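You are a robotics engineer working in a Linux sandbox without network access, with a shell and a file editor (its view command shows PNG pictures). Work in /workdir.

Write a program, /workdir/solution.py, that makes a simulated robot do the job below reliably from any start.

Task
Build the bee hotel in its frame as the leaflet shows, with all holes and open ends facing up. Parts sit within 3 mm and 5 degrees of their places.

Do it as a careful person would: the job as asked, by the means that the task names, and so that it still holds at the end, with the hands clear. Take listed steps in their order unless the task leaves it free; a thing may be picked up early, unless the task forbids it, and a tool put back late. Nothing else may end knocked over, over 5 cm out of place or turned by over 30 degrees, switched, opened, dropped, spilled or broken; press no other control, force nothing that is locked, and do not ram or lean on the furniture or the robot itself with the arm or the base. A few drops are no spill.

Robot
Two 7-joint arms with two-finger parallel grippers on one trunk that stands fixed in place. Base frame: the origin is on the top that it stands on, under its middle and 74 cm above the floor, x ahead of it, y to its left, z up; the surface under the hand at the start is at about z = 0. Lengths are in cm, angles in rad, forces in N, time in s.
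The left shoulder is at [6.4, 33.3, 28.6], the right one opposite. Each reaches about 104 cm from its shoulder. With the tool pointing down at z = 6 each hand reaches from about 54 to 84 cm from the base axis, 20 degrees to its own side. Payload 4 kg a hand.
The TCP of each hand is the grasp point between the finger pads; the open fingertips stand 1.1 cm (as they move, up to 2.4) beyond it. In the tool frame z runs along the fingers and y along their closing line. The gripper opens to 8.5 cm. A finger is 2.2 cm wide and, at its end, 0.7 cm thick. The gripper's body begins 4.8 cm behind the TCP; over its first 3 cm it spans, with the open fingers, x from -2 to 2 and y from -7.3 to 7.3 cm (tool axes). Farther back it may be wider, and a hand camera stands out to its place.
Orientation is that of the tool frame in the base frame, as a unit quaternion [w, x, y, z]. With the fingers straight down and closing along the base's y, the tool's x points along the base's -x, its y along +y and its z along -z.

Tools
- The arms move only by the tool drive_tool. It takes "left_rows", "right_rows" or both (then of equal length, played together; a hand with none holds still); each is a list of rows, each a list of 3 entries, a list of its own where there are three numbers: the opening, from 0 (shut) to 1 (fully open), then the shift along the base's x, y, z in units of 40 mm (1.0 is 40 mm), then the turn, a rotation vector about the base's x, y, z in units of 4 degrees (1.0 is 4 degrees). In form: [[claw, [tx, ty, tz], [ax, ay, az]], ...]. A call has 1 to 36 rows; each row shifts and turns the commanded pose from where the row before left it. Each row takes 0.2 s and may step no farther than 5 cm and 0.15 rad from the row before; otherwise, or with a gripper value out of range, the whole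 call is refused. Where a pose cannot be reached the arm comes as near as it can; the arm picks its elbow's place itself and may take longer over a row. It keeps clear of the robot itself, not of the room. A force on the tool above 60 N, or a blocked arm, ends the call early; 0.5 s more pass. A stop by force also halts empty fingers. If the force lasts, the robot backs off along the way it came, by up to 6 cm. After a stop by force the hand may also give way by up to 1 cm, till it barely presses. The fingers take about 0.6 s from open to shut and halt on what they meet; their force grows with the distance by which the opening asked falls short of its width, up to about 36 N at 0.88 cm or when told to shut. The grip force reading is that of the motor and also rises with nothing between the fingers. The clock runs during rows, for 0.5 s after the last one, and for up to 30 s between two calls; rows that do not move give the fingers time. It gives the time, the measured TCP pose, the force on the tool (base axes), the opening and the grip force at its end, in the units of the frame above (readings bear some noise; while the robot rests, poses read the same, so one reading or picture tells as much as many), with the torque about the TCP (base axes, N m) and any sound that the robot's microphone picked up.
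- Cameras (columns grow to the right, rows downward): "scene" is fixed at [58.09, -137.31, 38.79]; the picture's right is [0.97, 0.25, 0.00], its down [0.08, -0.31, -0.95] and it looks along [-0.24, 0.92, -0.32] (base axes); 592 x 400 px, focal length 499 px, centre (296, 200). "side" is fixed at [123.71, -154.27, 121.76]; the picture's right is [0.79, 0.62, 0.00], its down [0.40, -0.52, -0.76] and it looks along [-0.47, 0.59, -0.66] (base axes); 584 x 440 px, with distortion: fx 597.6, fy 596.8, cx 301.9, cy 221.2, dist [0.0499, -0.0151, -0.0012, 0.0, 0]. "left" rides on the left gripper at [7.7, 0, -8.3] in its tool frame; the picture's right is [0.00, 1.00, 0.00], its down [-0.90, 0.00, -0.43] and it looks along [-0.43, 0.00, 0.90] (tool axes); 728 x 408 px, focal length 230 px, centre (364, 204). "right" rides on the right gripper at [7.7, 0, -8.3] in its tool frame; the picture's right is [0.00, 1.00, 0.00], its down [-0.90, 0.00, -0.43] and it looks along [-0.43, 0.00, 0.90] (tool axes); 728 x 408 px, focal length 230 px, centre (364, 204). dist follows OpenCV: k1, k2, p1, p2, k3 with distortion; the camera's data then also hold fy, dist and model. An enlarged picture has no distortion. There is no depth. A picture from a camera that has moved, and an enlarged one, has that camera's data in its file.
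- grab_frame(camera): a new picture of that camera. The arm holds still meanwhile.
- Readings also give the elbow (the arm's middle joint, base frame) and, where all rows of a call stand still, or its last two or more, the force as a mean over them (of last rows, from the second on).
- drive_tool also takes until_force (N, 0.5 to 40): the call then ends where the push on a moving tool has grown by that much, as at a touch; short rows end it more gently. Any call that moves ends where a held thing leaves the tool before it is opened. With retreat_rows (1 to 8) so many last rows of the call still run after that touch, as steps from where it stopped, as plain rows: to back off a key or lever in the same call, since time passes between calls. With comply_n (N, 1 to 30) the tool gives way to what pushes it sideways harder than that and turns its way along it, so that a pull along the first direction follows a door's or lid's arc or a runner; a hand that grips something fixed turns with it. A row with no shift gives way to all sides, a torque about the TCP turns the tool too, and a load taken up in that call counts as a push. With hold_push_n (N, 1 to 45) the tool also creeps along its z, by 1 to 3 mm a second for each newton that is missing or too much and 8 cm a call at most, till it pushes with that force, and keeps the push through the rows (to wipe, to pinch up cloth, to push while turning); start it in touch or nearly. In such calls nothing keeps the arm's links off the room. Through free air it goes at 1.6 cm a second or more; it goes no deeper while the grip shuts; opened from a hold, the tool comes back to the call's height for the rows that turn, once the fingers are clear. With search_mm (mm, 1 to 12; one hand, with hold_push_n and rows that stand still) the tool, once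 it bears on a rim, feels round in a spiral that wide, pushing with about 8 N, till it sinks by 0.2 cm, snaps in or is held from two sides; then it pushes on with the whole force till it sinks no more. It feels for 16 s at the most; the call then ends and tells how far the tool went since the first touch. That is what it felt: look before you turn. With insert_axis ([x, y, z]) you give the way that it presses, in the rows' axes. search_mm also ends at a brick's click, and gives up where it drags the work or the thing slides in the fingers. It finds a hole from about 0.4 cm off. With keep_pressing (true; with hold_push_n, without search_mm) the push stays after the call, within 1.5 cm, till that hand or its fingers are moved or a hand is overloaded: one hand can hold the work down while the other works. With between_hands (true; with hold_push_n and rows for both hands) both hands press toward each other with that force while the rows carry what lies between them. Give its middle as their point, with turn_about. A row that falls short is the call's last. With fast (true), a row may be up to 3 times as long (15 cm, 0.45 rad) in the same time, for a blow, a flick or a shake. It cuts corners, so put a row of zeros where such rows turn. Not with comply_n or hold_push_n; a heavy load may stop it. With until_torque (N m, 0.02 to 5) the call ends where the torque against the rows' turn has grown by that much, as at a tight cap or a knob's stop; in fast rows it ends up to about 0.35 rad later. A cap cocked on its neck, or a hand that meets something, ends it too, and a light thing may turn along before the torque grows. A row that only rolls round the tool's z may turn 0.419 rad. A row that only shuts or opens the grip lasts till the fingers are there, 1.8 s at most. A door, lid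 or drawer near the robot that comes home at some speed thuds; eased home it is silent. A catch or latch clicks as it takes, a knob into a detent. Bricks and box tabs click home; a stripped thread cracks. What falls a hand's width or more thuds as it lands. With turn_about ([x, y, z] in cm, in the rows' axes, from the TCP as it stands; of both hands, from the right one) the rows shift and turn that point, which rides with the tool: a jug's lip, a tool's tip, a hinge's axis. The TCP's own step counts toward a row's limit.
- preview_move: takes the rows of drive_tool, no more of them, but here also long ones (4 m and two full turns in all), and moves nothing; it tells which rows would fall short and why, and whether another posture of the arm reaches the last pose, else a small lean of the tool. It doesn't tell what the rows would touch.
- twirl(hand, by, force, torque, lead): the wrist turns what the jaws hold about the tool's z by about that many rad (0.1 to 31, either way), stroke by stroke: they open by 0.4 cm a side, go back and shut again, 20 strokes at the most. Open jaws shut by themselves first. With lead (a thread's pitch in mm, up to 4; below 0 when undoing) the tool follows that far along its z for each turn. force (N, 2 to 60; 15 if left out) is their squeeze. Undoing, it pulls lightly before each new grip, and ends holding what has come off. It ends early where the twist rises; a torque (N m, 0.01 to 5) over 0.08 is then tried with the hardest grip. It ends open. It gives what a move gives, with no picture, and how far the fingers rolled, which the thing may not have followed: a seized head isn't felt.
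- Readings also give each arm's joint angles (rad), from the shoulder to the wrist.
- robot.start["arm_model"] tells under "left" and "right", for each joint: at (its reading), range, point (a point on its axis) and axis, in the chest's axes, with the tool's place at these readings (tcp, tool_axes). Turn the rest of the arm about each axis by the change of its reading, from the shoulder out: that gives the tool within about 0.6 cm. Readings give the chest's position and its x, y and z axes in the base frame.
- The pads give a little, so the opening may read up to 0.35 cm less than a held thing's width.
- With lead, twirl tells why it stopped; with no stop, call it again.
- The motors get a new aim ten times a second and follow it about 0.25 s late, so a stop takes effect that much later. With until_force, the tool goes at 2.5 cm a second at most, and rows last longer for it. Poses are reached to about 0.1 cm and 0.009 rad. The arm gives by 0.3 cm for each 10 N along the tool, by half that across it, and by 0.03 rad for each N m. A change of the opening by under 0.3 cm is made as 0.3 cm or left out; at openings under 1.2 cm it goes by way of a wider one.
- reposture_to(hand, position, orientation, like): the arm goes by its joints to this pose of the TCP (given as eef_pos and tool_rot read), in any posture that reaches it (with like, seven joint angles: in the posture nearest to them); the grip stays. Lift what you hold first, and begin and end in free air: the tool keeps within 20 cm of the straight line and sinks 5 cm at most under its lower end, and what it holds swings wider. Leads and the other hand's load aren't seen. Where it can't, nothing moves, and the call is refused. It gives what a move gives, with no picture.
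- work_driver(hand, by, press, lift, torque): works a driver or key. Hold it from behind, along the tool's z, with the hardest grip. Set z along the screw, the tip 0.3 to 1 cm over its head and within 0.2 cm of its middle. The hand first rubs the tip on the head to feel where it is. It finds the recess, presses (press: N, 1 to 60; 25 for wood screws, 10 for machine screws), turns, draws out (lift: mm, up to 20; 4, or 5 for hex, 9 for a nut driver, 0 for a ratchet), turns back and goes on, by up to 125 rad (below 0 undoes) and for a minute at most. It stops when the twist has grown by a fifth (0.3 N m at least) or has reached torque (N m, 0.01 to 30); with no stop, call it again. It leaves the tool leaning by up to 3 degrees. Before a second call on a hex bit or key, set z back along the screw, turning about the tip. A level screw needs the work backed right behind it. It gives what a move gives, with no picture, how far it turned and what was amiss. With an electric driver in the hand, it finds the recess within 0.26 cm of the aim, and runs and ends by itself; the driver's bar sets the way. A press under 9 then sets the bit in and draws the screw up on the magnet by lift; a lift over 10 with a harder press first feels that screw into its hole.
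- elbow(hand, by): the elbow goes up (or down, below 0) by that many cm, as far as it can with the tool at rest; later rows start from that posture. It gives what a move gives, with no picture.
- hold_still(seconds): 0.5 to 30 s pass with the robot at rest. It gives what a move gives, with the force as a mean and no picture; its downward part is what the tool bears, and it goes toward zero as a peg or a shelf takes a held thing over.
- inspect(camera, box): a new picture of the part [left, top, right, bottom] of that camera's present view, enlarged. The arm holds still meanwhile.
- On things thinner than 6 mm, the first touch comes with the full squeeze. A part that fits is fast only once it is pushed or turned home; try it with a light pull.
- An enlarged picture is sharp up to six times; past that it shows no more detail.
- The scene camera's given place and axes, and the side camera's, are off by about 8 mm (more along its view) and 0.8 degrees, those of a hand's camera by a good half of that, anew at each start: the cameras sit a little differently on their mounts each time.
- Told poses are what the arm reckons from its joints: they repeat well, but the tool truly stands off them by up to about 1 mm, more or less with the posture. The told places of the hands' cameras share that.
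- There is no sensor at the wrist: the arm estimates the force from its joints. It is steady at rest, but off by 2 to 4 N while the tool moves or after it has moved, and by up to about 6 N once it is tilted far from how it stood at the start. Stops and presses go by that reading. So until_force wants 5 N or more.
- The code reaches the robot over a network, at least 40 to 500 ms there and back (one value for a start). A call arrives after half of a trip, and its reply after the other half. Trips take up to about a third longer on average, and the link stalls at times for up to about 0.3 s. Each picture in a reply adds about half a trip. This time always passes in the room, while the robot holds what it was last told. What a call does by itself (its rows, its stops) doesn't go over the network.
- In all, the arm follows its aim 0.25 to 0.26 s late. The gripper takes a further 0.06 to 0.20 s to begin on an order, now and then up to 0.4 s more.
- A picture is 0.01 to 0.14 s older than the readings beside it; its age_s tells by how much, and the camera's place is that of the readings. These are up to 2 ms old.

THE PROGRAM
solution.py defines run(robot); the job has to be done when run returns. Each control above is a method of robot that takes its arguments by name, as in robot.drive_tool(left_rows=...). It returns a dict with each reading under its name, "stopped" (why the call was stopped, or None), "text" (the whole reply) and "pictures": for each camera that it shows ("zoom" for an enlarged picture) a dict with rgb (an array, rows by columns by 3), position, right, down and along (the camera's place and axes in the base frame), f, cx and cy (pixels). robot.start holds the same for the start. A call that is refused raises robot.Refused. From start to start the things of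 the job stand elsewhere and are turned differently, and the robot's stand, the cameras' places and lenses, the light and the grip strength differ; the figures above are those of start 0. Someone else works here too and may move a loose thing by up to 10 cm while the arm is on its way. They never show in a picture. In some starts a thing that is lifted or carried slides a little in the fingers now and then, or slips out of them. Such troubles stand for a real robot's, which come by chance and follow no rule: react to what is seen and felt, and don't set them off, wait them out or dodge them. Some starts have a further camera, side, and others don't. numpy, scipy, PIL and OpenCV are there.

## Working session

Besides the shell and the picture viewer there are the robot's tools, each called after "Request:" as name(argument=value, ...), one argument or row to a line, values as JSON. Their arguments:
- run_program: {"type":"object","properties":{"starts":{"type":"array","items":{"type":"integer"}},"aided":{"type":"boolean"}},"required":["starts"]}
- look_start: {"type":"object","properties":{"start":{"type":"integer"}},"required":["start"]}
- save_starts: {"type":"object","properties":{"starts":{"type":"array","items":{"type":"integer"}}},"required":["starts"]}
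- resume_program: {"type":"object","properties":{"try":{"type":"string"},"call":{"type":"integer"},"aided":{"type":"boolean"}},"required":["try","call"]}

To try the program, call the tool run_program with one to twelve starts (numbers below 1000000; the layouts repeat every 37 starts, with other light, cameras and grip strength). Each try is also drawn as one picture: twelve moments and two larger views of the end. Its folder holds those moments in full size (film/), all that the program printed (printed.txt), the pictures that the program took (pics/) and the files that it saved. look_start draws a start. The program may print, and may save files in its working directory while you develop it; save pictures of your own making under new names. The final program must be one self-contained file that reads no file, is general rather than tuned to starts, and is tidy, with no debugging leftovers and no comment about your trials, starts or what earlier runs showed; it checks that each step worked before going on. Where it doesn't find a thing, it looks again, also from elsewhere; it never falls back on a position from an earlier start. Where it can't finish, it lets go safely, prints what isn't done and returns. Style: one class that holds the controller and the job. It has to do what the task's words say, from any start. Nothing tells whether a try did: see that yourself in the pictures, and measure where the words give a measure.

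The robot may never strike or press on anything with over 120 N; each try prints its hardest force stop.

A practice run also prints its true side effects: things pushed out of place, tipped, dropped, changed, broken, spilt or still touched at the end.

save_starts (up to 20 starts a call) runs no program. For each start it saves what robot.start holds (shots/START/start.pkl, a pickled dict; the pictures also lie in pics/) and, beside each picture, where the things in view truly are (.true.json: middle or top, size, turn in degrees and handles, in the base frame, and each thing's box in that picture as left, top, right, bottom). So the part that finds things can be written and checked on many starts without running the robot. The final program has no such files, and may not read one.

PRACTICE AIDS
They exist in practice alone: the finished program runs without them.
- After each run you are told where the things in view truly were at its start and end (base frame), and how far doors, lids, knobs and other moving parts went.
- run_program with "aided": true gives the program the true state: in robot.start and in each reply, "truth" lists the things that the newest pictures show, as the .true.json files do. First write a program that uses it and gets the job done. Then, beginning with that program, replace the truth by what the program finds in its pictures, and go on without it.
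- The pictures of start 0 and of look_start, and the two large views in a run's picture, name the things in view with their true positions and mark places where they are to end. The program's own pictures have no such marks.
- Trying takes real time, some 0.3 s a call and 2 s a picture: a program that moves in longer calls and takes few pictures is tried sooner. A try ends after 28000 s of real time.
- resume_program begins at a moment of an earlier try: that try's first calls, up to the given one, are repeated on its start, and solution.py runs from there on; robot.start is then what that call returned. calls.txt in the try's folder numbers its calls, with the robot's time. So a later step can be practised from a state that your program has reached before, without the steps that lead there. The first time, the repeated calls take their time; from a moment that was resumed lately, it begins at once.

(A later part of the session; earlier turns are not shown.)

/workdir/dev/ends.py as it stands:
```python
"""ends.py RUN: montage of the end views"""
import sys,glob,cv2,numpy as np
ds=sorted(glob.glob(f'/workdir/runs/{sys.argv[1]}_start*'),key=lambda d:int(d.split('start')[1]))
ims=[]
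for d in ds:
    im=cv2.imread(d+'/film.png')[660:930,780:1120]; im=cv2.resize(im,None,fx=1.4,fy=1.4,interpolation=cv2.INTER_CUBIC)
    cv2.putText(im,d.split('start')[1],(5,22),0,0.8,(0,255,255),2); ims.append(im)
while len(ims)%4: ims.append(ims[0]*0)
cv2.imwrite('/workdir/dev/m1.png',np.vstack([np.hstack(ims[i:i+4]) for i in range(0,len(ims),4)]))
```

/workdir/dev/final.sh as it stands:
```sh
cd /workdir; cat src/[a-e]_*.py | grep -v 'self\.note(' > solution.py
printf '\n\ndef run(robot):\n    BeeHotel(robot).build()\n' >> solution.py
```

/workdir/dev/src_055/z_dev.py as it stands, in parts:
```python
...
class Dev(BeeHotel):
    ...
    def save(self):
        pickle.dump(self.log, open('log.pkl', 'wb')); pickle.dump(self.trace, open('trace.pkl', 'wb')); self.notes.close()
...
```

```bash
cd /workdir; sh dev/final.sh; cmp solution.py dev/final_C.py && echo "clean file in place"
```

```text
clean file in place
```

Request:
run_program(
  starts=[65,67,69,71,73,95,98,260,264,268,273,277],
)

```text
start 65: the program ran to its end; ended at 1327 s after 632 calls; force stops 0; side effects: none; picture: runs/061_start65/film.png
truly, at the start (base frame, cm): grooved shelf board middle [36.5, -79.0, 3.6], turned 90.0 degrees; plain shelf board middle [31.5, -79.0, 3.6], turned 90.0 degrees; divider board middle [41.5, -83.7, 3.6], turned 90.0 degrees; drilled block middle [38.4, -12.6, 3.7], turned -170.0 degrees; roof board middle [26.5, -79.0, 5.0], turned 90.0 degrees; divider board middle [41.5, -74.3, 3.6], turned 90.0 degrees; drilled block middle [51.0, -10.9, 3.7], turned -95.0 degrees; roof board middle [21.5, -79.0, 5.0], turned 90.0 degrees; lacewing block middle [10.8, -23.7, 3.7], turned 154.0 degrees; cane plate middle [51.9, -81.1, 1.7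], turned 95.0 degrees; thick bamboo cane middle [13.1, -42.0, 4.5], turned -46.0 degrees; thin bamboo cane middle [24.0, -29.5, 4.5], turned 90.0 degrees; thin bamboo cane middle [30.0, -23.7, 4.5], turned 90.0 degrees; thick bamboo cane middle [51.2, -28.0, 4.5], turned 4.0 degrees; thick bamboo cane middle [18.5, -11.7, 4.5], turned 65.0 degrees; thin bamboo cane middle [24.0, -17.9, 4.5], turned 90.0 degrees
truly, at the end (base frame, cm): grooved shelf board middle [41.3, -49.1, 4.2], turned 90.0 degrees; plain shelf board middle [32.7, -49.1, 4.2], turned 90.0 degrees; divider board middle [44.3, -46.1, 4.2], turned -180.0 degrees; drilled block middle [44.3, -55.0, 4.9], turned 91.0 degrees; roof board middle [27.9, -55.6, 5.6], turned 125.0 degrees; divider board middle [44.3, -52.0, 4.2], turned -180.0 degrees; drilled block middle [44.3, -43.3, 4.9], turned -89.0 degrees; roof board middle [27.8, -42.8, 5.6], turned -125.0 degrees; lacewing block middle [44.3, -49.0, 4.9], turned -89.0 degrees; cane plate middle [37.0, -49.0, 7.3], turned 91.0 degrees; thick bamboo cane middle [39.0, -55.3, 5.7], turned 30.0 degrees; thin bamboo cane middle [38.8, -42.6, 5.7], turned 120.0 degrees; thin bamboo cane middle [35.2, -46.2, 5.7], turned -14.0 degrees; thick bamboo cane middle [35.1, -51.9, 5.7], turned -71.0 degrees; thick bamboo cane middle [38.8, -46.3, 5.7], turned -85.0 degrees; thin bamboo cane middle [38.8, -51.9, 5.7], turned -45.0 degrees
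The bee hotel is built.

start 67: the program ran to its end; ended at 1381 s after 621 calls; force stops 0; side effects: none; picture: runs/061_start67/film.png
truly, at the start (base frame, cm): grooved shelf board middle [41.5, -79.0, 3.6], turned 90.0 degrees; plain shelf board middle [36.5, -79.0, 3.6], turned 90.0 degrees; divider board middle [46.5, -83.7, 3.6], turned 90.0 degrees; drilled block middle [21.8, -32.4, 3.7], turned -18.0 degrees; roof board middle [31.5, -79.0, 5.0], turned 90.0 degrees; divider board middle [46.5, -74.3, 3.6], turned 90.0 degrees; drilled block middle [45.1, -11.6, 3.7], turned -33.0 degrees; roof board middle [26.5, -79.0, 5.0], turned 90.0 degrees; lacewing block middle [56.1, -9.0, 3.7], turned 105.0 degrees; cane plate middle [57.0, -76.1, 1.7], turned 86.0 degrees; thick bamboo cane middle [21.3, -8.1, 4.5], turned -107.0 degrees; thin bamboo cane middle [29.0, -29.5, 4.5], turned 90.0 degrees; thin bamboo cane middle [35.0, -23.7, 4.5], turned 90.0 degrees; thick bamboo cane middle [38.9, -25.1, 4.5], turned 157.0 degrees; thick bamboo cane middle [31.3, -7.9, 4.5], turned 147.0 degrees; thin bamboo cane middle [29.0, -17.9, 4.5], turned 90.0 degrees
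truly, at the end (base frame, cm): grooved shelf board middle [46.4, -49.1, 4.2], turned 90.0 degrees; plain shelf board middle [37.8, -48.9, 4.2], turned 90.0 degrees; divider board middle [49.3, -46.2, 4.2], turned -180.0 degrees; drilled block middle [49.4, -43.1, 4.9], turned -90.0 degrees; roof board middle [33.0, -55.5, 5.6], turned 125.0 degrees; divider board middle [49.4, -52.0, 4.2], turned -180.0 degrees; drilled block middle [49.4, -54.9, 4.9], turned -90.0 degrees; roof board middle [33.1, -42.6, 5.6], turned -125.0 degrees; lacewing block middle [49.4, -49.1, 4.9], turned -90.0 degrees; cane plate middle [42.1, -49.0, 7.3], turned 90.0 degrees; thick bamboo cane middle [43.9, -55.3, 5.7], turned -153.0 degrees; thin bamboo cane middle [40.3, -46.2, 5.7], turned -15.0 degrees; thin bamboo cane middle [43.9, -51.9, 5.7], turned -15.0 degrees; thick bamboo cane middle [43.9, -46.2, 5.7], turned 67.0 degrees; thick bamboo cane middle [40.3, -42.8, 5.7], turned 87.0 degrees; thin bamboo cane middle [40.2, -55.3, 5.7], turned 105.0 degrees
The bee hotel is built.

start 69: the program ran to its end; ended at 1244 s after 669 calls; force stops 0; side effects: none; picture: runs/061_start69/film.png
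truly, at the start (base frame, cm): grooved shelf board middle [41.5, -79.0, 3.6], turned 90.0 degrees; plain shelf board middle [36.5, -79.0, 3.6], turned 90.0 degrees; divider board middle [46.5, -83.7, 3.6], turned 90.0 degrees; drilled block middle [22.4, -63.0, 3.7], turned 98.0 degrees; roof board middle [31.5, -79.0, 5.0], turned 90.0 degrees; divider board middle [46.5, -74.3, 3.6], turned 90.0 degrees; drilled block middle [41.6, -24.0, 3.7], turned -68.0 degrees; roof board middle [26.5, -79.0, 5.0], turned 90.0 degrees; lacewing block middle [20.2, -43.8, 3.7], turned 167.0 degrees; cane plate middle [56.6, -83.5, 1.7], turned 77.0 degrees; thick bamboo cane middle [42.8, -12.2, 4.5], turned -7.0 degrees; thin bamboo cane middle [29.0, -29.5, 4.5], turned 90.0 degrees; thin bamboo cane middle [35.0, -23.7, 4.5], turned 90.0 degrees; thick bamboo cane middle [50.6, -12.5, 4.5], turned 89.0 degrees; thick bamboo cane middle [58.3, -39.9, 4.5], turned 41.0 degrees; thin bamboo cane middle [29.0, -17.9, 4.5], turned 90.0 degrees
truly, at the end (base frame, cm): grooved shelf board middle [46.3, -48.9, 4.2], turned 90.0 degrees; plain shelf board middle [37.7, -49.0, 4.2], turned 90.0 degrees; divider board middle [49.4, -46.0, 4.2], turned 179.0 degrees; drilled block middle [49.3, -43.0, 4.9], turned 90.0 degrees; roof board middle [33.0, -55.4, 5.6], turned 125.0 degrees; divider board middle [49.4, -51.9, 4.2], turned -180.0 degrees; drilled block middle [49.2, -54.9, 4.9], turned -90.0 degrees; roof board middle [33.0, -42.6, 5.6], turned -125.0 degrees; lacewing block middle [49.3, -48.9, 4.9], turned 88.0 degrees; cane plate middle [42.1, -49.0, 7.3], turned 90.0 degrees; thick bamboo cane middle [43.9, -46.2, 5.7], turned -127.0 degrees; thin bamboo cane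 middle [40.2, -46.2, 5.7], turned -15.0 degrees; thin bamboo cane middle [43.9, -51.8, 5.7], turned -14.0 degrees; thick bamboo cane middle [40.2, -42.8, 5.7], turned 44.0 degrees; thick bamboo cane middle [40.2, -51.7, 5.7], turned -20.0 degrees; thin bamboo cane middle [40.2, -55.3, 5.7], turned 15.0 degrees
the plain shelf slipped out of the fingers; looking for it
The bee hotel is built.

start 71: the program ran to its end; ended at 1301 s after 652 calls; force stops 0; side effects: none; picture: runs/061_start71/film.png
truly, at the start (base frame, cm): grooved shelf board middle [41.5, -79.0, 3.6], turned 90.0 degrees; plain shelf board middle [36.5, -79.0, 3.6], turned 90.0 degrees; divider board middle [46.5, -83.7, 3.6], turned 90.0 degrees; drilled block middle [40.2, -28.6, 3.7], turned 176.0 degrees; roof board middle [31.5, -79.0, 5.0], turned 90.0 degrees; divider board middle [46.5, -74.3, 3.6], turned 90.0 degrees; drilled block middle [20.9, -23.6, 3.7], turned -179.0 degrees; roof board middle [26.5, -79.0, 5.0], turned 90.0 degrees; lacewing block middle [54.4, -26.0, 3.7], turned 111.0 degrees; cane plate middle [55.8, -75.5, 1.7], turned 92.0 degrees; thick bamboo cane middle [50.7, -5.0, 4.5], turned 174.0 degrees; thin bamboo cane middle [29.0, -29.5, 4.5], turned 90.0 degrees; thin bamboo cane middle [35.0, -23.7, 4.5], turned 90.0 degrees; thick bamboo cane middle [22.0, -13.8, 4.5], turned -150.0 degrees; thick bamboo cane middle [27.6, -33.5, 4.5], turned 87.0 degrees; thin bamboo cane middle [29.0, -17.9, 4.5], turned 90.0 degrees
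truly, at the end (base frame, cm): grooved shelf board middle [46.4, -49.0, 4.2], turned 90.0 degrees; plain shelf board middle [37.9, -49.0, 4.2], turned 90.0 degrees; divider board middle [49.4, -46.0, 4.2], turned -180.0 degrees; drilled block middle [49.5, -54.9, 4.9], turned 91.0 degrees; roof board middle [33.1, -55.5, 5.6], turned 125.0 degrees; divider board middle [49.4, -51.9, 4.2], turned -180.0 degrees; drilled block middle [49.5, -43.1, 4.9], turned 90.0 degrees; roof board middle [33.0, -42.7, 5.6], turned -125.0 degrees; lacewing block middle [49.5, -48.9, 4.9], turned 90.0 degrees; cane plate middle [42.2, -49.0, 7.3], turned 90.0 degrees; thick bamboo cane middle [44.0, -55.3, 5.7], turned 130.0 degrees; thin bamboo cane middle [40.3, -46.2, 5.7], turned -15.0 degrees; thin bamboo cane middle [44.1, -51.8, 5.7], turned -15.0 degrees; thick bamboo cane middle [40.3, -51.8, 5.7], turned 91.0 degrees; thick bamboo cane middle [40.3, -42.7, 5.7], turned 27.0 degrees; thin bamboo cane middle [40.4, -55.3, 5.7], turned 15.0 degrees
The bee hotel is built.

start 73: the program ran to its end; ended at 1225 s after 648 calls; force stops 0; side effects: none; picture: runs/061_start73/film.png
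truly, at the start (base frame, cm): grooved shelf board middle [41.5, -79.0, 3.6], turned 90.0 degrees; plain shelf board middle [36.5, -79.0, 3.6], turned 90.0 degrees; divider board middle [46.5, -83.7, 3.6], turned 90.0 degrees; drilled block middle [47.2, -9.9, 3.7], turned -53.0 degrees; roof board middle [31.5, -79.0, 5.0], turned 90.0 degrees; divider board middle [46.5, -74.3, 3.6], turned 90.0 degrees; drilled block middle [38.3, -1.8, 3.7], turned 62.0 degrees; roof board middle [26.5, -79.0, 5.0], turned 90.0 degrees; lacewing block middle [46.9, -30.2, 3.7], turned -120.0 degrees; cane plate middle [56.1, -73.9, 1.7], turned -113.0 degrees; thick bamboo cane middle [21.2, -53.8, 4.5], turned 139.0 degrees; thin bamboo cane middle [29.0, -29.5, 4.5], turned 90.0 degrees; thin bamboo cane middle [35.0, -23.7, 4.5], turned 90.0 degrees; thick bamboo cane middle [17.4, -41.8, 4.5], turned -142.0 degrees; thick bamboo cane middle [19.4, -25.4, 4.5], turned -51.0 degrees; thin bamboo cane middle [29.0, -17.9, 4.5], turned 90.0 degrees
truly, at the end (base frame, cm): grooved shelf board middle [46.5, -49.1, 4.2], turned 90.0 degrees; plain shelf board middle [37.9, -49.2, 4.2], turned 90.0 degrees; divider board middle [49.5, -46.2, 4.2], turned -180.0 degrees; drilled block middle [49.5, -54.8, 4.9], turned -90.0 degrees; roof board middle [33.1, -55.5, 5.6], turned 125.0 degrees; divider board middle [49.5, -52.0, 4.2], turned -179.0 degrees; drilled block middle [49.5, -43.1, 4.9], turned 90.0 degrees; roof board middle [33.1, -42.6, 5.6], turned -125.0 degrees; lacewing block middle [49.4, -49.1, 4.9], turned 91.0 degrees; cane plate middle [42.2, -49.1, 7.3], turned -90.0 degrees; thick bamboo cane middle [40.4, -51.9, 5.7], turned 124.0 degrees; thin bamboo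 cane middle [40.4, -46.3, 5.7], turned -15.0 degrees; thin bamboo cane middle [44.0, -52.0, 5.7], turned -15.0 degrees; thick bamboo cane middle [40.4, -42.9, 5.7], turned -142.0 degrees; thick bamboo cane middle [44.0, -46.4, 5.7], turned -170.0 degrees; thin bamboo cane middle [40.4, -55.5, 5.7], turned 15.0 degrees
The bee hotel is built.

start 95: the program ran to its end; ended at 1199 s after 633 calls; force stops 0; side effects: none; picture: runs/061_start95/film.png
truly, at the start (base frame, cm): grooved shelf board middle [41.5, -79.0, 3.6], turned 90.0 degrees; plain shelf board middle [36.5, -79.0, 3.6], turned 90.0 degrees; divider board middle [46.5, -83.7, 3.6], turned 90.0 degrees; drilled block middle [19.8, -32.6, 3.7], turned -134.0 degrees; roof board middle [31.5, -79.0, 5.0], turned 90.0 degrees; divider board middle [46.5, -74.3, 3.6], turned 90.0 degrees; drilled block middle [57.4, -28.5, 3.7], turned 163.0 degrees; roof board middle [26.5, -79.0, 5.0], turned 90.0 degrees; lacewing block middle [43.4, -19.3, 3.7], turned 72.0 degrees; cane plate middle [56.3, -74.6, 1.7], turned 96.0 degrees; thick bamboo cane middle [16.4, -13.9, 4.5], turned 57.0 degrees; thin bamboo cane middle [29.0, -29.5, 4.5], turned 90.0 degrees; thin bamboo cane middle [35.0, -23.7, 4.5], turned 90.0 degrees; thick bamboo cane middle [33.5, 0.0, 4.5], turned -38.0 degrees; thick bamboo cane middle [58.6, -39.9, 4.5], turned -54.0 degrees; thin bamboo cane middle [29.0, -17.9, 4.5], turned 90.0 degrees
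truly, at the end (base frame, cm): grooved shelf board middle [46.4, -48.9, 4.2], turned 90.0 degrees; plain shelf board middle [37.7, -49.0, 4.2], turned 90.0 degrees; divider board middle [49.3, -46.0, 4.2], turned -180.0 degrees; drilled block middle [49.4, -43.0, 4.9], turned -90.0 degrees; roof board middle [33.0, -55.4, 5.6], turned 125.0 degrees; divider board middle [49.3, -51.9, 4.2], turned -180.0 degrees; drilled block middle [49.3, -54.8, 4.9], turned 90.0 degrees; roof board middle [33.0, -42.5, 5.6], turned -125.0 degrees; lacewing block middle [49.3, -49.1, 4.9], turned -90.0 degrees; cane plate middle [42.1, -48.9, 7.3], turned 90.0 degrees; thick bamboo cane middle [40.2, -42.7, 5.7], turned -18.0 degrees; thin bamboo cane middle [40.2, -46.2, 5.7], turned -14.0 degrees; thin bamboo cane middle [44.0, -51.8, 5.7], turned -11.0 degrees; thick bamboo cane middle [43.9, -55.2, 5.7], turned -98.0 degrees; thick bamboo cane middle [40.3, -51.8, 5.7], turned -127.0 degrees; thin bamboo cane middle [40.2, -55.3, 5.7], turned 103.0 degrees
The bee hotel is built.

start 98: the program ran to its end; ended at 1145 s after 631 calls; force stops 0; side effects: none; picture: runs/061_start98/film.png
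truly, at the start (base frame, cm): grooved shelf board middle [36.5, -74.0, 3.6], turned 90.0 degrees; plain shelf board middle [31.5, -74.0, 3.6], turned 90.0 degrees; divider board middle [41.5, -78.7, 3.6], turned 90.0 degrees; drilled block middle [13.9, -20.5, 3.7], turned -94.0 degrees; roof board middle [26.5, -74.0, 5.0], turned 90.0 degrees; divider board middle [41.5, -69.3, 3.6], turned 90.0 degrees; drilled block middle [43.3, -26.2, 3.7], turned -121.0 degrees; roof board middle [21.5, -74.0, 5.0], turned 90.0 degrees; lacewing block middle [38.3, -5.9, 3.7], turned 90.0 degrees; cane plate middle [49.6, -78.1, 1.7], turned 91.0 degrees; thick bamboo cane middle [16.9, -30.6, 4.5], turned 175.0 degrees; thin bamboo cane middle [24.0, -24.5, 4.5], turned 90.0 degrees; thin bamboo cane middle [30.0, -18.7, 4.5], turned 90.0 degrees; thick bamboo cane middle [50.7, -16.0, 4.5], turned 36.0 degrees; thick bamboo cane middle [52.8, -25.1, 4.5], turned 2.0 degrees; thin bamboo cane middle [24.0, -12.9, 4.5], turned 90.0 degrees
truly, at the end (base frame, cm): grooved shelf board middle [41.4, -44.0, 4.2], turned 90.0 degrees; plain shelf board middle [32.8, -43.9, 4.2], turned 90.0 degrees; divider board middle [44.4, -41.0, 4.2], turned 180.0 degrees; drilled block middle [44.4, -38.1, 4.9], turned -90.0 degrees; roof board middle [28.0, -50.4, 5.6], turned 125.0 degrees; divider board middle [44.4, -46.9, 4.2], turned -179.0 degrees; drilled block middle [44.4, -49.8, 4.9], turned -90.0 degrees; roof board middle [27.9, -37.6, 5.6], turned 55.0 degrees; lacewing block middle [44.4, -43.9, 4.9], turned -91.0 degrees; cane plate middle [37.1, -44.0, 7.3], turned 90.0 degrees; thick bamboo cane middle [39.0, -50.2, 5.7], turned -170.0 degrees; thin bamboo cane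 middle [38.9, -37.6, 5.7], turned 106.0 degrees; thin bamboo cane middle [35.2, -41.2, 5.7], turned -30.0 degrees; thick bamboo cane middle [38.9, -41.2, 5.7], turned -70.0 degrees; thick bamboo cane middle [35.2, -46.8, 5.7], turned -87.0 degrees; thin bamboo cane middle [39.0, -46.8, 5.7], turned -45.0 degrees
The bee hotel is built.

start 260: the program ran to its end; ended at 1324 s after 655 calls; force stops 0; side effects: none; picture: runs/061_start260/film.png
truly, at the start (base frame, cm): grooved shelf board middle [41.5, -79.0, 3.6], turned 90.0 degrees; plain shelf board middle [36.5, -79.0, 3.6], turned 90.0 degrees; divider board middle [46.5, -83.7, 3.6], turned 90.0 degrees; drilled block middle [22.4, -41.8, 3.7], turned -54.0 degrees; roof board middle [31.5, -79.0, 5.0], turned 90.0 degrees; divider board middle [46.5, -74.3, 3.6], turned 90.0 degrees; drilled block middle [42.9, -17.5, 3.7], turned -143.0 degrees; roof board middle [26.5, -79.0, 5.0], turned 90.0 degrees; lacewing block middle [18.8, -24.5, 3.7], turned -101.0 degrees; cane plate middle [56.0, -72.7, 1.7], turned 91.0 degrees; thick bamboo cane middle [13.9, -42.9, 4.5], turned -22.0 degrees; thin bamboo cane middle [29.0, -29.5, 4.5], turned 90.0 degrees; thin bamboo cane middle [35.0, -23.7, 4.5], turned 90.0 degrees; thick bamboo cane middle [60.6, -15.6, 4.5], turned 109.0 degrees; thick bamboo cane middle [52.9, -19.4, 4.5], turned -109.0 degrees; thin bamboo cane middle [29.0, -17.9, 4.5], turned 90.0 degrees
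truly, at the end (base frame, cm): grooved shelf board middle [46.3, -49.0, 4.2], turned 90.0 degrees; plain shelf board middle [37.7, -49.0, 4.2], turned 90.0 degrees; divider board middle [49.3, -46.2, 4.2], turned 180.0 degrees; drilled block middle [49.3, -43.2, 4.9], turned -90.0 degrees; roof board middle [32.9, -55.4, 5.6], turned 124.0 degrees; divider board middle [49.3, -52.0, 4.2], turned 180.0 degrees; drilled block middle [49.3, -54.9, 4.9], turned 90.0 degrees; roof board middle [33.0, -42.6, 5.6], turned -125.0 degrees; lacewing block middle [49.3, -49.1, 4.9], turned 90.0 degrees; cane plate middle [42.0, -49.0, 7.3], turned 90.0 degrees; thick bamboo cane middle [43.8, -55.3, 5.7], turned 54.0 degrees; thin bamboo cane middle [40.1, -46.2, 5.7], turned -15.0 degrees; thin bamboo cane middle [43.9, -51.9, 5.7], turned -15.0 degrees; thick bamboo cane middle [43.9, -46.3, 5.7], turned 4.0 degrees; thick bamboo cane middle [40.2, -51.9, 5.7], turned 161.0 degrees; thin bamboo cane middle [40.1, -55.4, 5.7], turned 14.0 degrees
The bee hotel is built.

start 264: the program ran to its end; ended at 1489 s after 640 calls; force stops 0; side effects: none; picture: runs/061_start264/film.png
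truly, at the start (base frame, cm): grooved shelf board middle [41.5, -79.0, 3.6], turned 90.0 degrees; plain shelf board middle [36.5, -79.0, 3.6], turned 90.0 degrees; divider board middle [46.5, -83.7, 3.6], turned 90.0 degrees; drilled block middle [45.9, -23.7, 3.7], turned -127.0 degrees; roof board middle [31.5, -79.0, 5.0], turned 90.0 degrees; divider board middle [46.5, -74.3, 3.6], turned 90.0 degrees; drilled block middle [24.0, -3.4, 3.7], turned -126.0 degrees; roof board middle [26.5, -79.0, 5.0], turned 90.0 degrees; lacewing block middle [41.4, -14.4, 3.7], turned -46.0 degrees; cane plate middle [57.4, -79.2, 1.7], turned -92.0 degrees; thick bamboo cane middle [57.4, -38.7, 4.5], turned -79.0 degrees; thin bamboo cane middle [29.0, -29.5, 4.5], turned 90.0 degrees; thin bamboo cane middle [35.0, -23.7, 4.5], turned 90.0 degrees; thick bamboo cane middle [38.6, -3.2, 4.5], turned 143.0 degrees; thick bamboo cane middle [23.6, -38.2, 4.5], turned 82.0 degrees; thin bamboo cane middle [29.0, -17.9, 4.5], turned 90.0 degrees
truly, at the end (base frame, cm): grooved shelf board middle [46.3, -49.0, 4.2], turned 90.0 degrees; plain shelf board middle [37.7, -49.0, 4.2], turned 90.0 degrees; divider board middle [49.3, -46.0, 4.2], turned 180.0 degrees; drilled block middle [49.3, -54.9, 4.9], turned -90.0 degrees; roof board middle [32.9, -55.4, 5.6], turned 125.0 degrees; divider board middle [49.3, -51.9, 4.2], turned -180.0 degrees; drilled block middle [49.2, -43.1, 4.9], turned 91.0 degrees; roof board middle [32.9, -42.7, 5.6], turned -125.0 degrees; lacewing block middle [49.3, -49.0, 4.9], turned -90.0 degrees; cane plate middle [42.0, -49.0, 7.3], turned -90.0 degrees; thick bamboo cane middle [40.1, -51.8, 5.7], turned -154.0 degrees; thin bamboo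 cane middle [40.2, -46.2, 5.7], turned -12.0 degrees; thin bamboo cane middle [43.8, -51.8, 5.7], turned -14.0 degrees; thick bamboo cane middle [43.8, -46.2, 5.7], turned 12.0 degrees; thick bamboo cane middle [43.8, -55.4, 5.7], turned 113.0 degrees; thin bamboo cane middle [40.1, -55.3, 5.7], turned 15.0 degrees
The bee hotel is built.

start 268: the program ran to its end; ended at 1314 s after 612 calls; force stops 0; side effects: none; picture: runs/061_start268/film.png
truly, at the start (base frame, cm): grooved shelf board middle [31.5, -79.0, 3.6], turned 90.0 degrees; plain shelf board middle [26.5, -79.0, 3.6], turned 90.0 degrees; divider board middle [36.5, -83.7, 3.6], turned 90.0 degrees; drilled block middle [42.4, -13.7, 3.7], turned 28.0 degrees; roof board middle [21.5, -79.0, 5.0], turned 90.0 degrees; divider board middle [36.5, -74.3, 3.6], turned 90.0 degrees; drilled block middle [47.9, -38.2, 3.7], turned 114.0 degrees; roof board middle [16.5, -79.0, 5.0], turned 90.0 degrees; lacewing block middle [35.3, -30.5, 3.7], turned 0.0 degrees; cane plate middle [45.6, -82.5, 1.7], turned 80.0 degrees; thick bamboo cane middle [13.6, -26.5, 4.5], turned -70.0 degrees; thin bamboo cane middle [19.0, -29.5, 4.5], turned 90.0 degrees; thin bamboo cane middle [25.0, -23.7, 4.5], turned 90.0 degrees; thick bamboo cane middle [30.8, -20.1, 4.5], turned -66.0 degrees; thick bamboo cane middle [34.7, -4.9, 4.5], turned 13.0 degrees; thin bamboo cane middle [19.0, -17.9, 4.5], turned 90.0 degrees
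truly, at the end (base frame, cm): grooved shelf board middle [36.2, -49.0, 4.2], turned 90.0 degrees; plain shelf board middle [27.6, -48.9, 4.2], turned 90.0 degrees; divider board middle [39.2, -46.0, 4.2], turned -180.0 degrees; drilled block middle [39.1, -43.0, 4.9], turned -90.0 degrees; roof board middle [22.9, -55.4, 5.6], turned 125.0 degrees; divider board middle [39.1, -51.9, 4.2], turned -180.0 degrees; drilled block middle [39.3, -54.9, 4.9], turned 90.0 degrees; roof board middle [22.8, -42.6, 5.6], turned -125.0 degrees; lacewing block middle [39.2, -48.9, 4.9], turned -89.0 degrees; cane plate middle [32.0, -49.0, 7.3], turned 90.0 degrees; thick bamboo cane middle [33.8, -55.2, 5.7], turned -85.0 degrees; thin bamboo cane middle [33.8, -42.7, 5.7], turned -14.0 degrees; thin bamboo cane middle [33.8, -51.8, 5.7], turned -30.0 degrees; thick bamboo cane middle [30.1, -51.7, 5.7], turned -171.0 degrees; thick bamboo cane middle [33.8, -46.1, 5.7], turned -122.0 degrees; thin bamboo cane middle [30.2, -55.3, 5.7], turned 0.0 degrees
The bee hotel is built.

start 273: the program ran to its end; ended at 1319 s after 645 calls; force stops 0; side effects: none; picture: runs/061_start273/film.png
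truly, at the start (base frame, cm): grooved shelf board middle [31.5, -84.0, 3.6], turned 90.0 degrees; plain shelf board middle [26.5, -84.0, 3.6], turned 90.0 degrees; divider board middle [36.5, -88.7, 3.6], turned 90.0 degrees; drilled block middle [37.3, -35.3, 3.7], turned 121.0 degrees; roof board middle [21.5, -84.0, 5.0], turned 90.0 degrees; divider board middle [36.5, -79.3, 3.6], turned 90.0 degrees; drilled block middle [36.3, -24.8, 3.7], turned -127.0 degrees; roof board middle [16.5, -84.0, 5.0], turned 90.0 degrees; lacewing block middle [19.3, -7.9, 3.7], turned -112.0 degrees; cane plate middle [44.0, -80.8, 1.7], turned 92.0 degrees; thick bamboo cane middle [12.9, -37.3, 4.5], turned 100.0 degrees; thin bamboo cane middle [19.0, -34.5, 4.5], turned 90.0 degrees; thin bamboo cane middle [25.0, -28.7, 4.5], turned 90.0 degrees; thick bamboo cane middle [4.9, -41.0, 4.5], turned -43.0 degrees; thick bamboo cane middle [48.8, -39.2, 4.5], turned -155.0 degrees; thin bamboo cane middle [19.0, -22.9, 4.5], turned 90.0 degrees
truly, at the end (base frame, cm): grooved shelf board middle [36.4, -54.0, 4.2], turned 90.0 degrees; plain shelf board middle [27.8, -54.0, 4.2], turned 90.0 degrees; divider board middle [39.4, -51.0, 4.2], turned -180.0 degrees; drilled block middle [39.3, -59.8, 4.9], turned 90.0 degrees; roof board middle [23.0, -60.4, 5.6], turned 125.0 degrees; divider board middle [39.3, -56.9, 4.2], turned 180.0 degrees; drilled block middle [39.4, -48.1, 4.9], turned -90.0 degrees; roof board middle [22.9, -47.6, 5.6], turned -125.0 degrees; lacewing block middle [39.4, -54.0, 4.9], turned 89.0 degrees; cane plate middle [32.0, -54.0, 7.3], turned 90.0 degrees; thick bamboo cane middle [33.8, -51.3, 5.7], turned 38.0 degrees; thin bamboo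 cane middle [33.9, -47.7, 5.7], turned 0.0 degrees; thin bamboo cane middle [33.9, -56.8, 5.7], turned -11.0 degrees; thick bamboo cane middle [34.0, -60.2, 5.7], turned 78.0 degrees; thick bamboo cane middle [30.3, -56.8, 5.7], turned 145.0 degrees; thin bamboo cane middle [30.2, -60.3, 5.7], turned -45.0 degrees
The bee hotel is built.

start 277: the program ran to its end; ended at 1438 s after 750 calls; force stops 0; side effects: none; picture: runs/061_start277/film.png
truly, at the start (base frame, cm): grooved shelf board middle [41.5, -79.0, 3.6], turned 90.0 degrees; plain shelf board middle [36.5, -79.0, 3.6], turned 90.0 degrees; divider board middle [46.5, -83.7, 3.6], turned 90.0 degrees; drilled block middle [41.8, -30.8, 3.7], turned 10.0 degrees; roof board middle [31.5, -79.0, 5.0], turned 90.0 degrees; divider board middle [46.5, -74.3, 3.6], turned 90.0 degrees; drilled block middle [49.7, -29.1, 3.7], turned 95.0 degrees; roof board middle [26.5, -79.0, 5.0], turned 90.0 degrees; lacewing block middle [54.3, -13.7, 3.7], turned -51.0 degrees; cane plate middle [56.0, -75.4, 1.7], turned -86.0 degrees; thick bamboo cane middle [40.9, 1.0, 4.5], turned -9.0 degrees; thin bamboo cane middle [29.0, -29.5, 4.5], turned 90.0 degrees; thin bamboo cane middle [35.0, -23.7, 4.5], turned 90.0 degrees; thick bamboo cane middle [43.0, -7.9, 4.5], turned -74.0 degrees; thick bamboo cane middle [53.3, -22.6, 4.5], turned -13.0 degrees; thin bamboo cane middle [29.0, -17.9, 4.5], turned 90.0 degrees
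truly, at the end (base frame, cm): grooved shelf board middle [46.4, -48.9, 4.2], turned 90.0 degrees; plain shelf board middle [37.8, -48.8, 4.2], turned 90.0 degrees; divider board middle [49.3, -45.9, 4.2], turned -179.0 degrees; drilled block middle [49.5, -54.8, 4.9], turned -90.0 degrees; roof board middle [33.0, -55.3, 5.6], turned 125.0 degrees; divider board middle [49.4, -51.8, 4.2], turned -180.0 degrees; drilled block middle [49.4, -43.0, 4.9], turned 90.0 degrees; roof board middle [33.0, -42.5, 5.6], turned -125.0 degrees; lacewing block middle [49.5, -48.8, 4.9], turned -89.0 degrees; cane plate middle [42.1, -48.9, 7.3], turned -90.0 degrees; thick bamboo cane middle [40.3, -42.6, 5.7], turned -69.0 degrees; thin bamboo cane middle [40.3, -46.1, 5.7], turned -14.0 degrees; thin bamboo cane middle [44.0, -51.7, 5.7], turned -15.0 degrees; thick bamboo cane middle [44.0, -46.2, 5.7], turned 166.0 degrees; thick bamboo cane middle [40.3, -51.7, 5.7], turned -103.0 degrees; thin bamboo cane middle [40.2, -55.2, 5.7], turned 100.0 degrees
The bee hotel is built.
```

```bash
cd /workdir/dev; python ends.py 061; cd ..; python dev/g14.py 056 061 | sed 's/ .*| moved/ moved/'; grep -c slipped runs/056_*/printed.txt runs/061_*/printed.txt | grep -v ':0'; cmp solution.py runs/061_start277/solution.py && cmp solution.py runs/056_start64/solution.py && echo "solution.py is the file that was run"
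```

```text
056_start259 moved [-0.1  0. ] 5 5
056_start262 moved [ 0.1 -0.1] 4 4
056_start267 moved [-5.7 -0.1] 7 6
056_start271 moved [-13.8   3.6] 4 4
056_start64 moved [-11.4   3.1] 5 5
056_start66 moved [-0.5 -7.6] 4 3
056_start68 moved [ 0. -0.] 3 4
056_start70 moved [-0.   0.2] 7 6
056_start72 moved [ 0.1 -0. ] 4 5
056_start94 moved [-0.  0.] 9 7
056_start97 moved [ 0.1 -0.1] 4 4
056_start99 moved [-6.7  0.9] 10 5
061_start260 moved [-0.  0.] 4 4
061_start264 moved [-0.1  0. ] 6 6
061_start268 moved [-0.1  0.1] 6 5
061_start273 moved [ 1.2 -0.6] 4 4
061_start277 moved [ 0. -0.] 6 6
061_start65 moved [-0. -0.] 6 6
061_start67 moved [ 0.  -0.1] 6 6
061_start69 moved [ 0.3 -0.1] 3 5
061_start71 moved [-0.  0.] 7 6
061_start73 moved [-0.  0.] 4 4
061_start95 moved [-0.  0.] 7 7
061_start98 moved [-0.  0.] 5 5
runs/056_start64/printed.txt:1
runs/061_start69/printed.txt:1
solution.py is the file that was run
```

View /workdir/dev/m1.png

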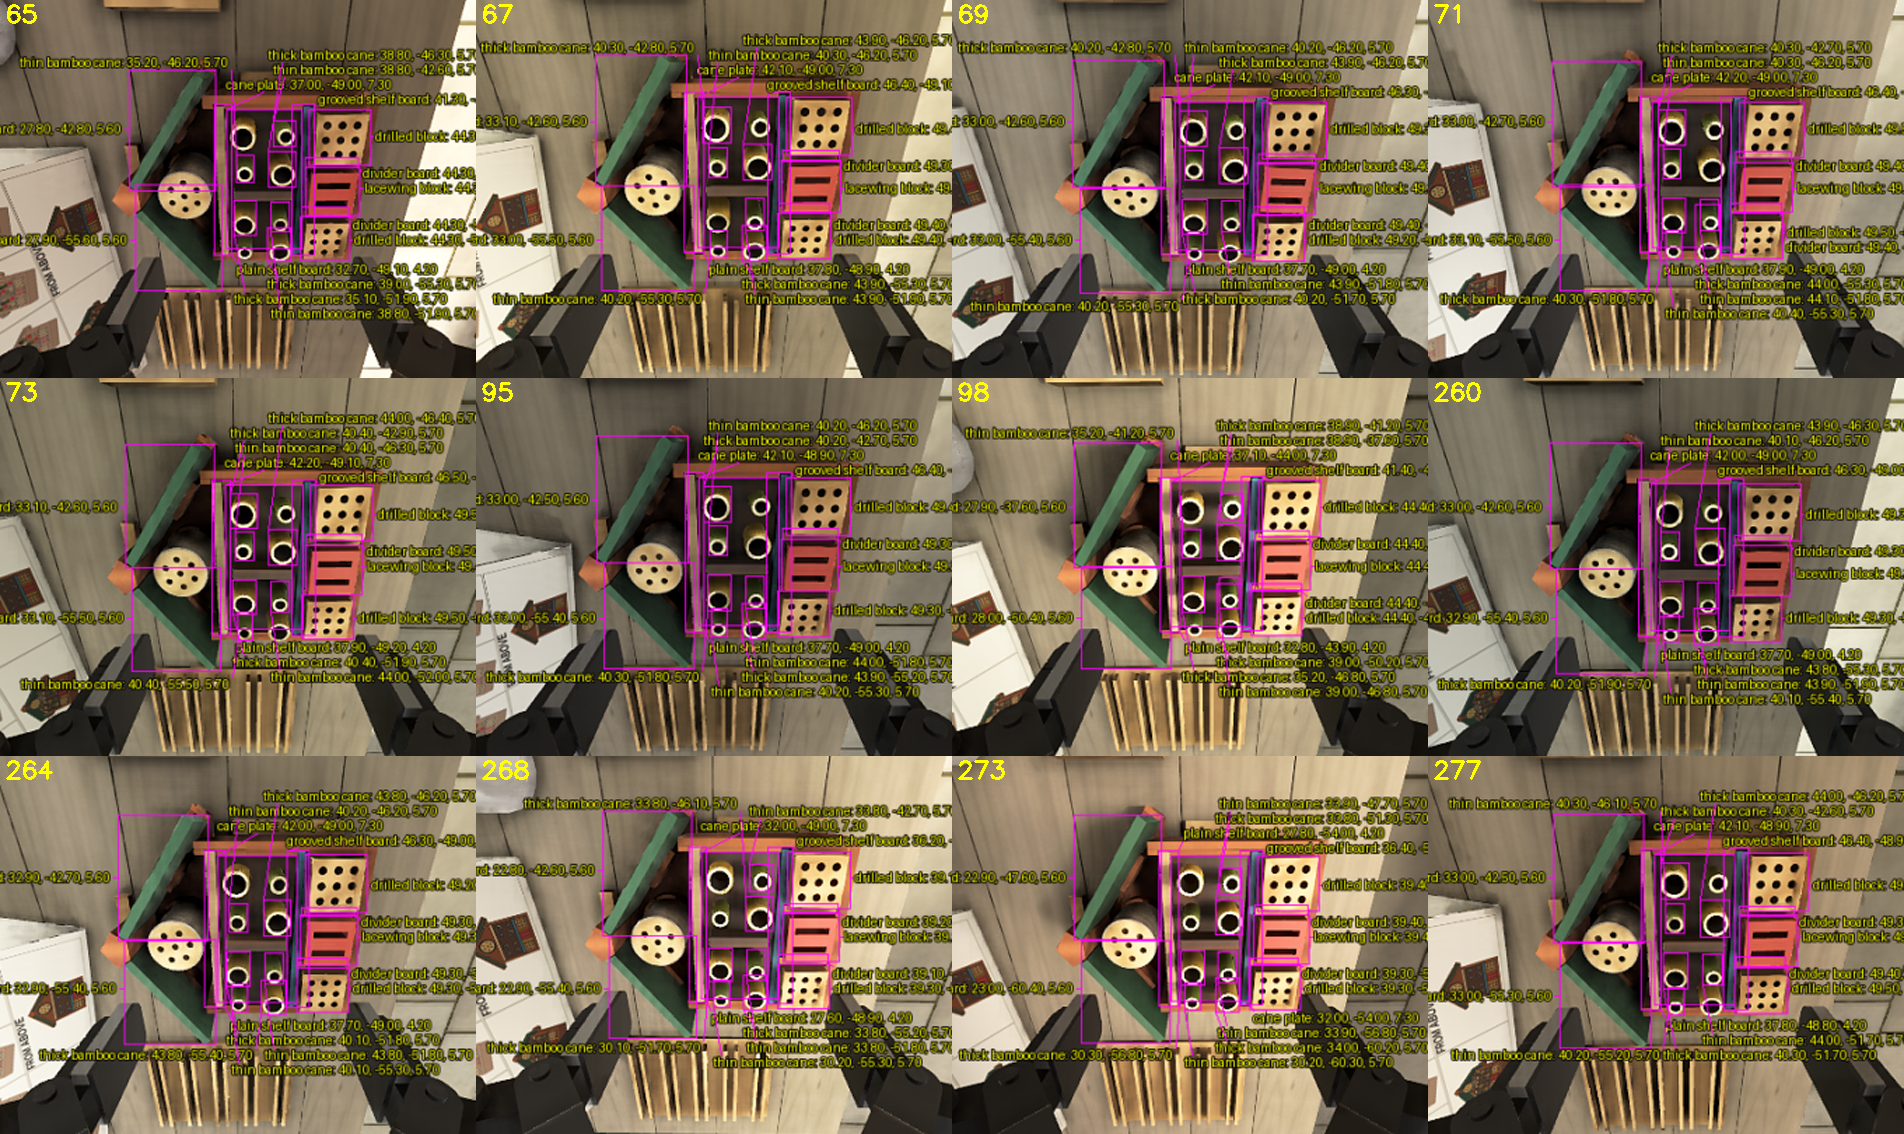

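```bash
cd /workdir; python - <<'EOF'
from PIL import Image, ImageDraw
import glob
runs=['056_start64','056_start66','056_start271','061_start273','056_start99']
W=Image.new('RGB',(1600,360))
for i,r in enumerate(runs):
    fs=sorted(glob.glob(f'runs/{r}/pics/*_right.png'))
    for j,f in enumerate((fs[12],fs[-1])):
        im=Image.open(f).crop((0,150,460,408)).resize((320,180)); ImageDraw.Draw(im).text((4,4),r[9:]+(' before',' after')[j],fill=(255,255,0)); W.paste(im,(320*i,180*j))
W.save('dev/m2.png')
EOF
```

```text
(no output)
```

View /workdir/dev/m2.png

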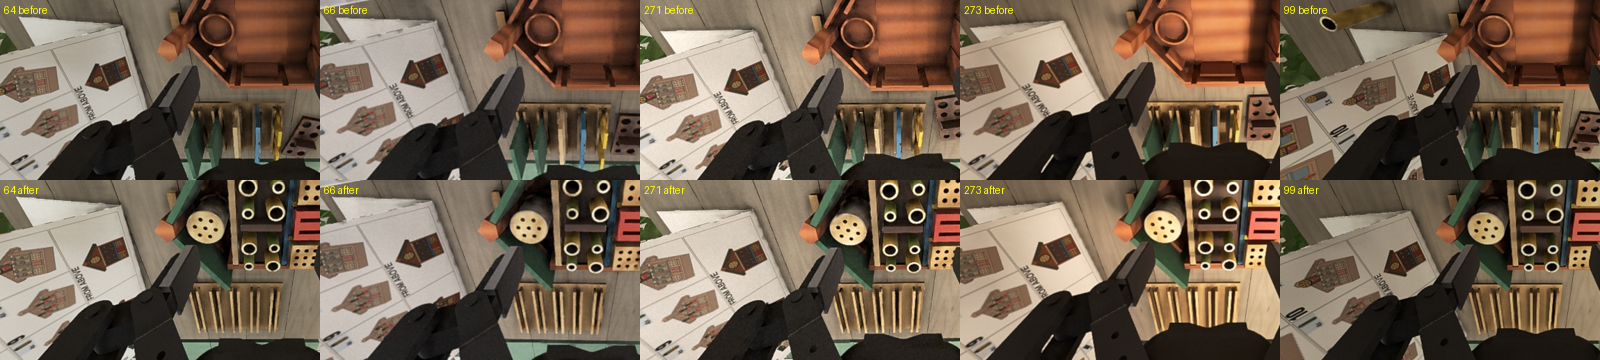

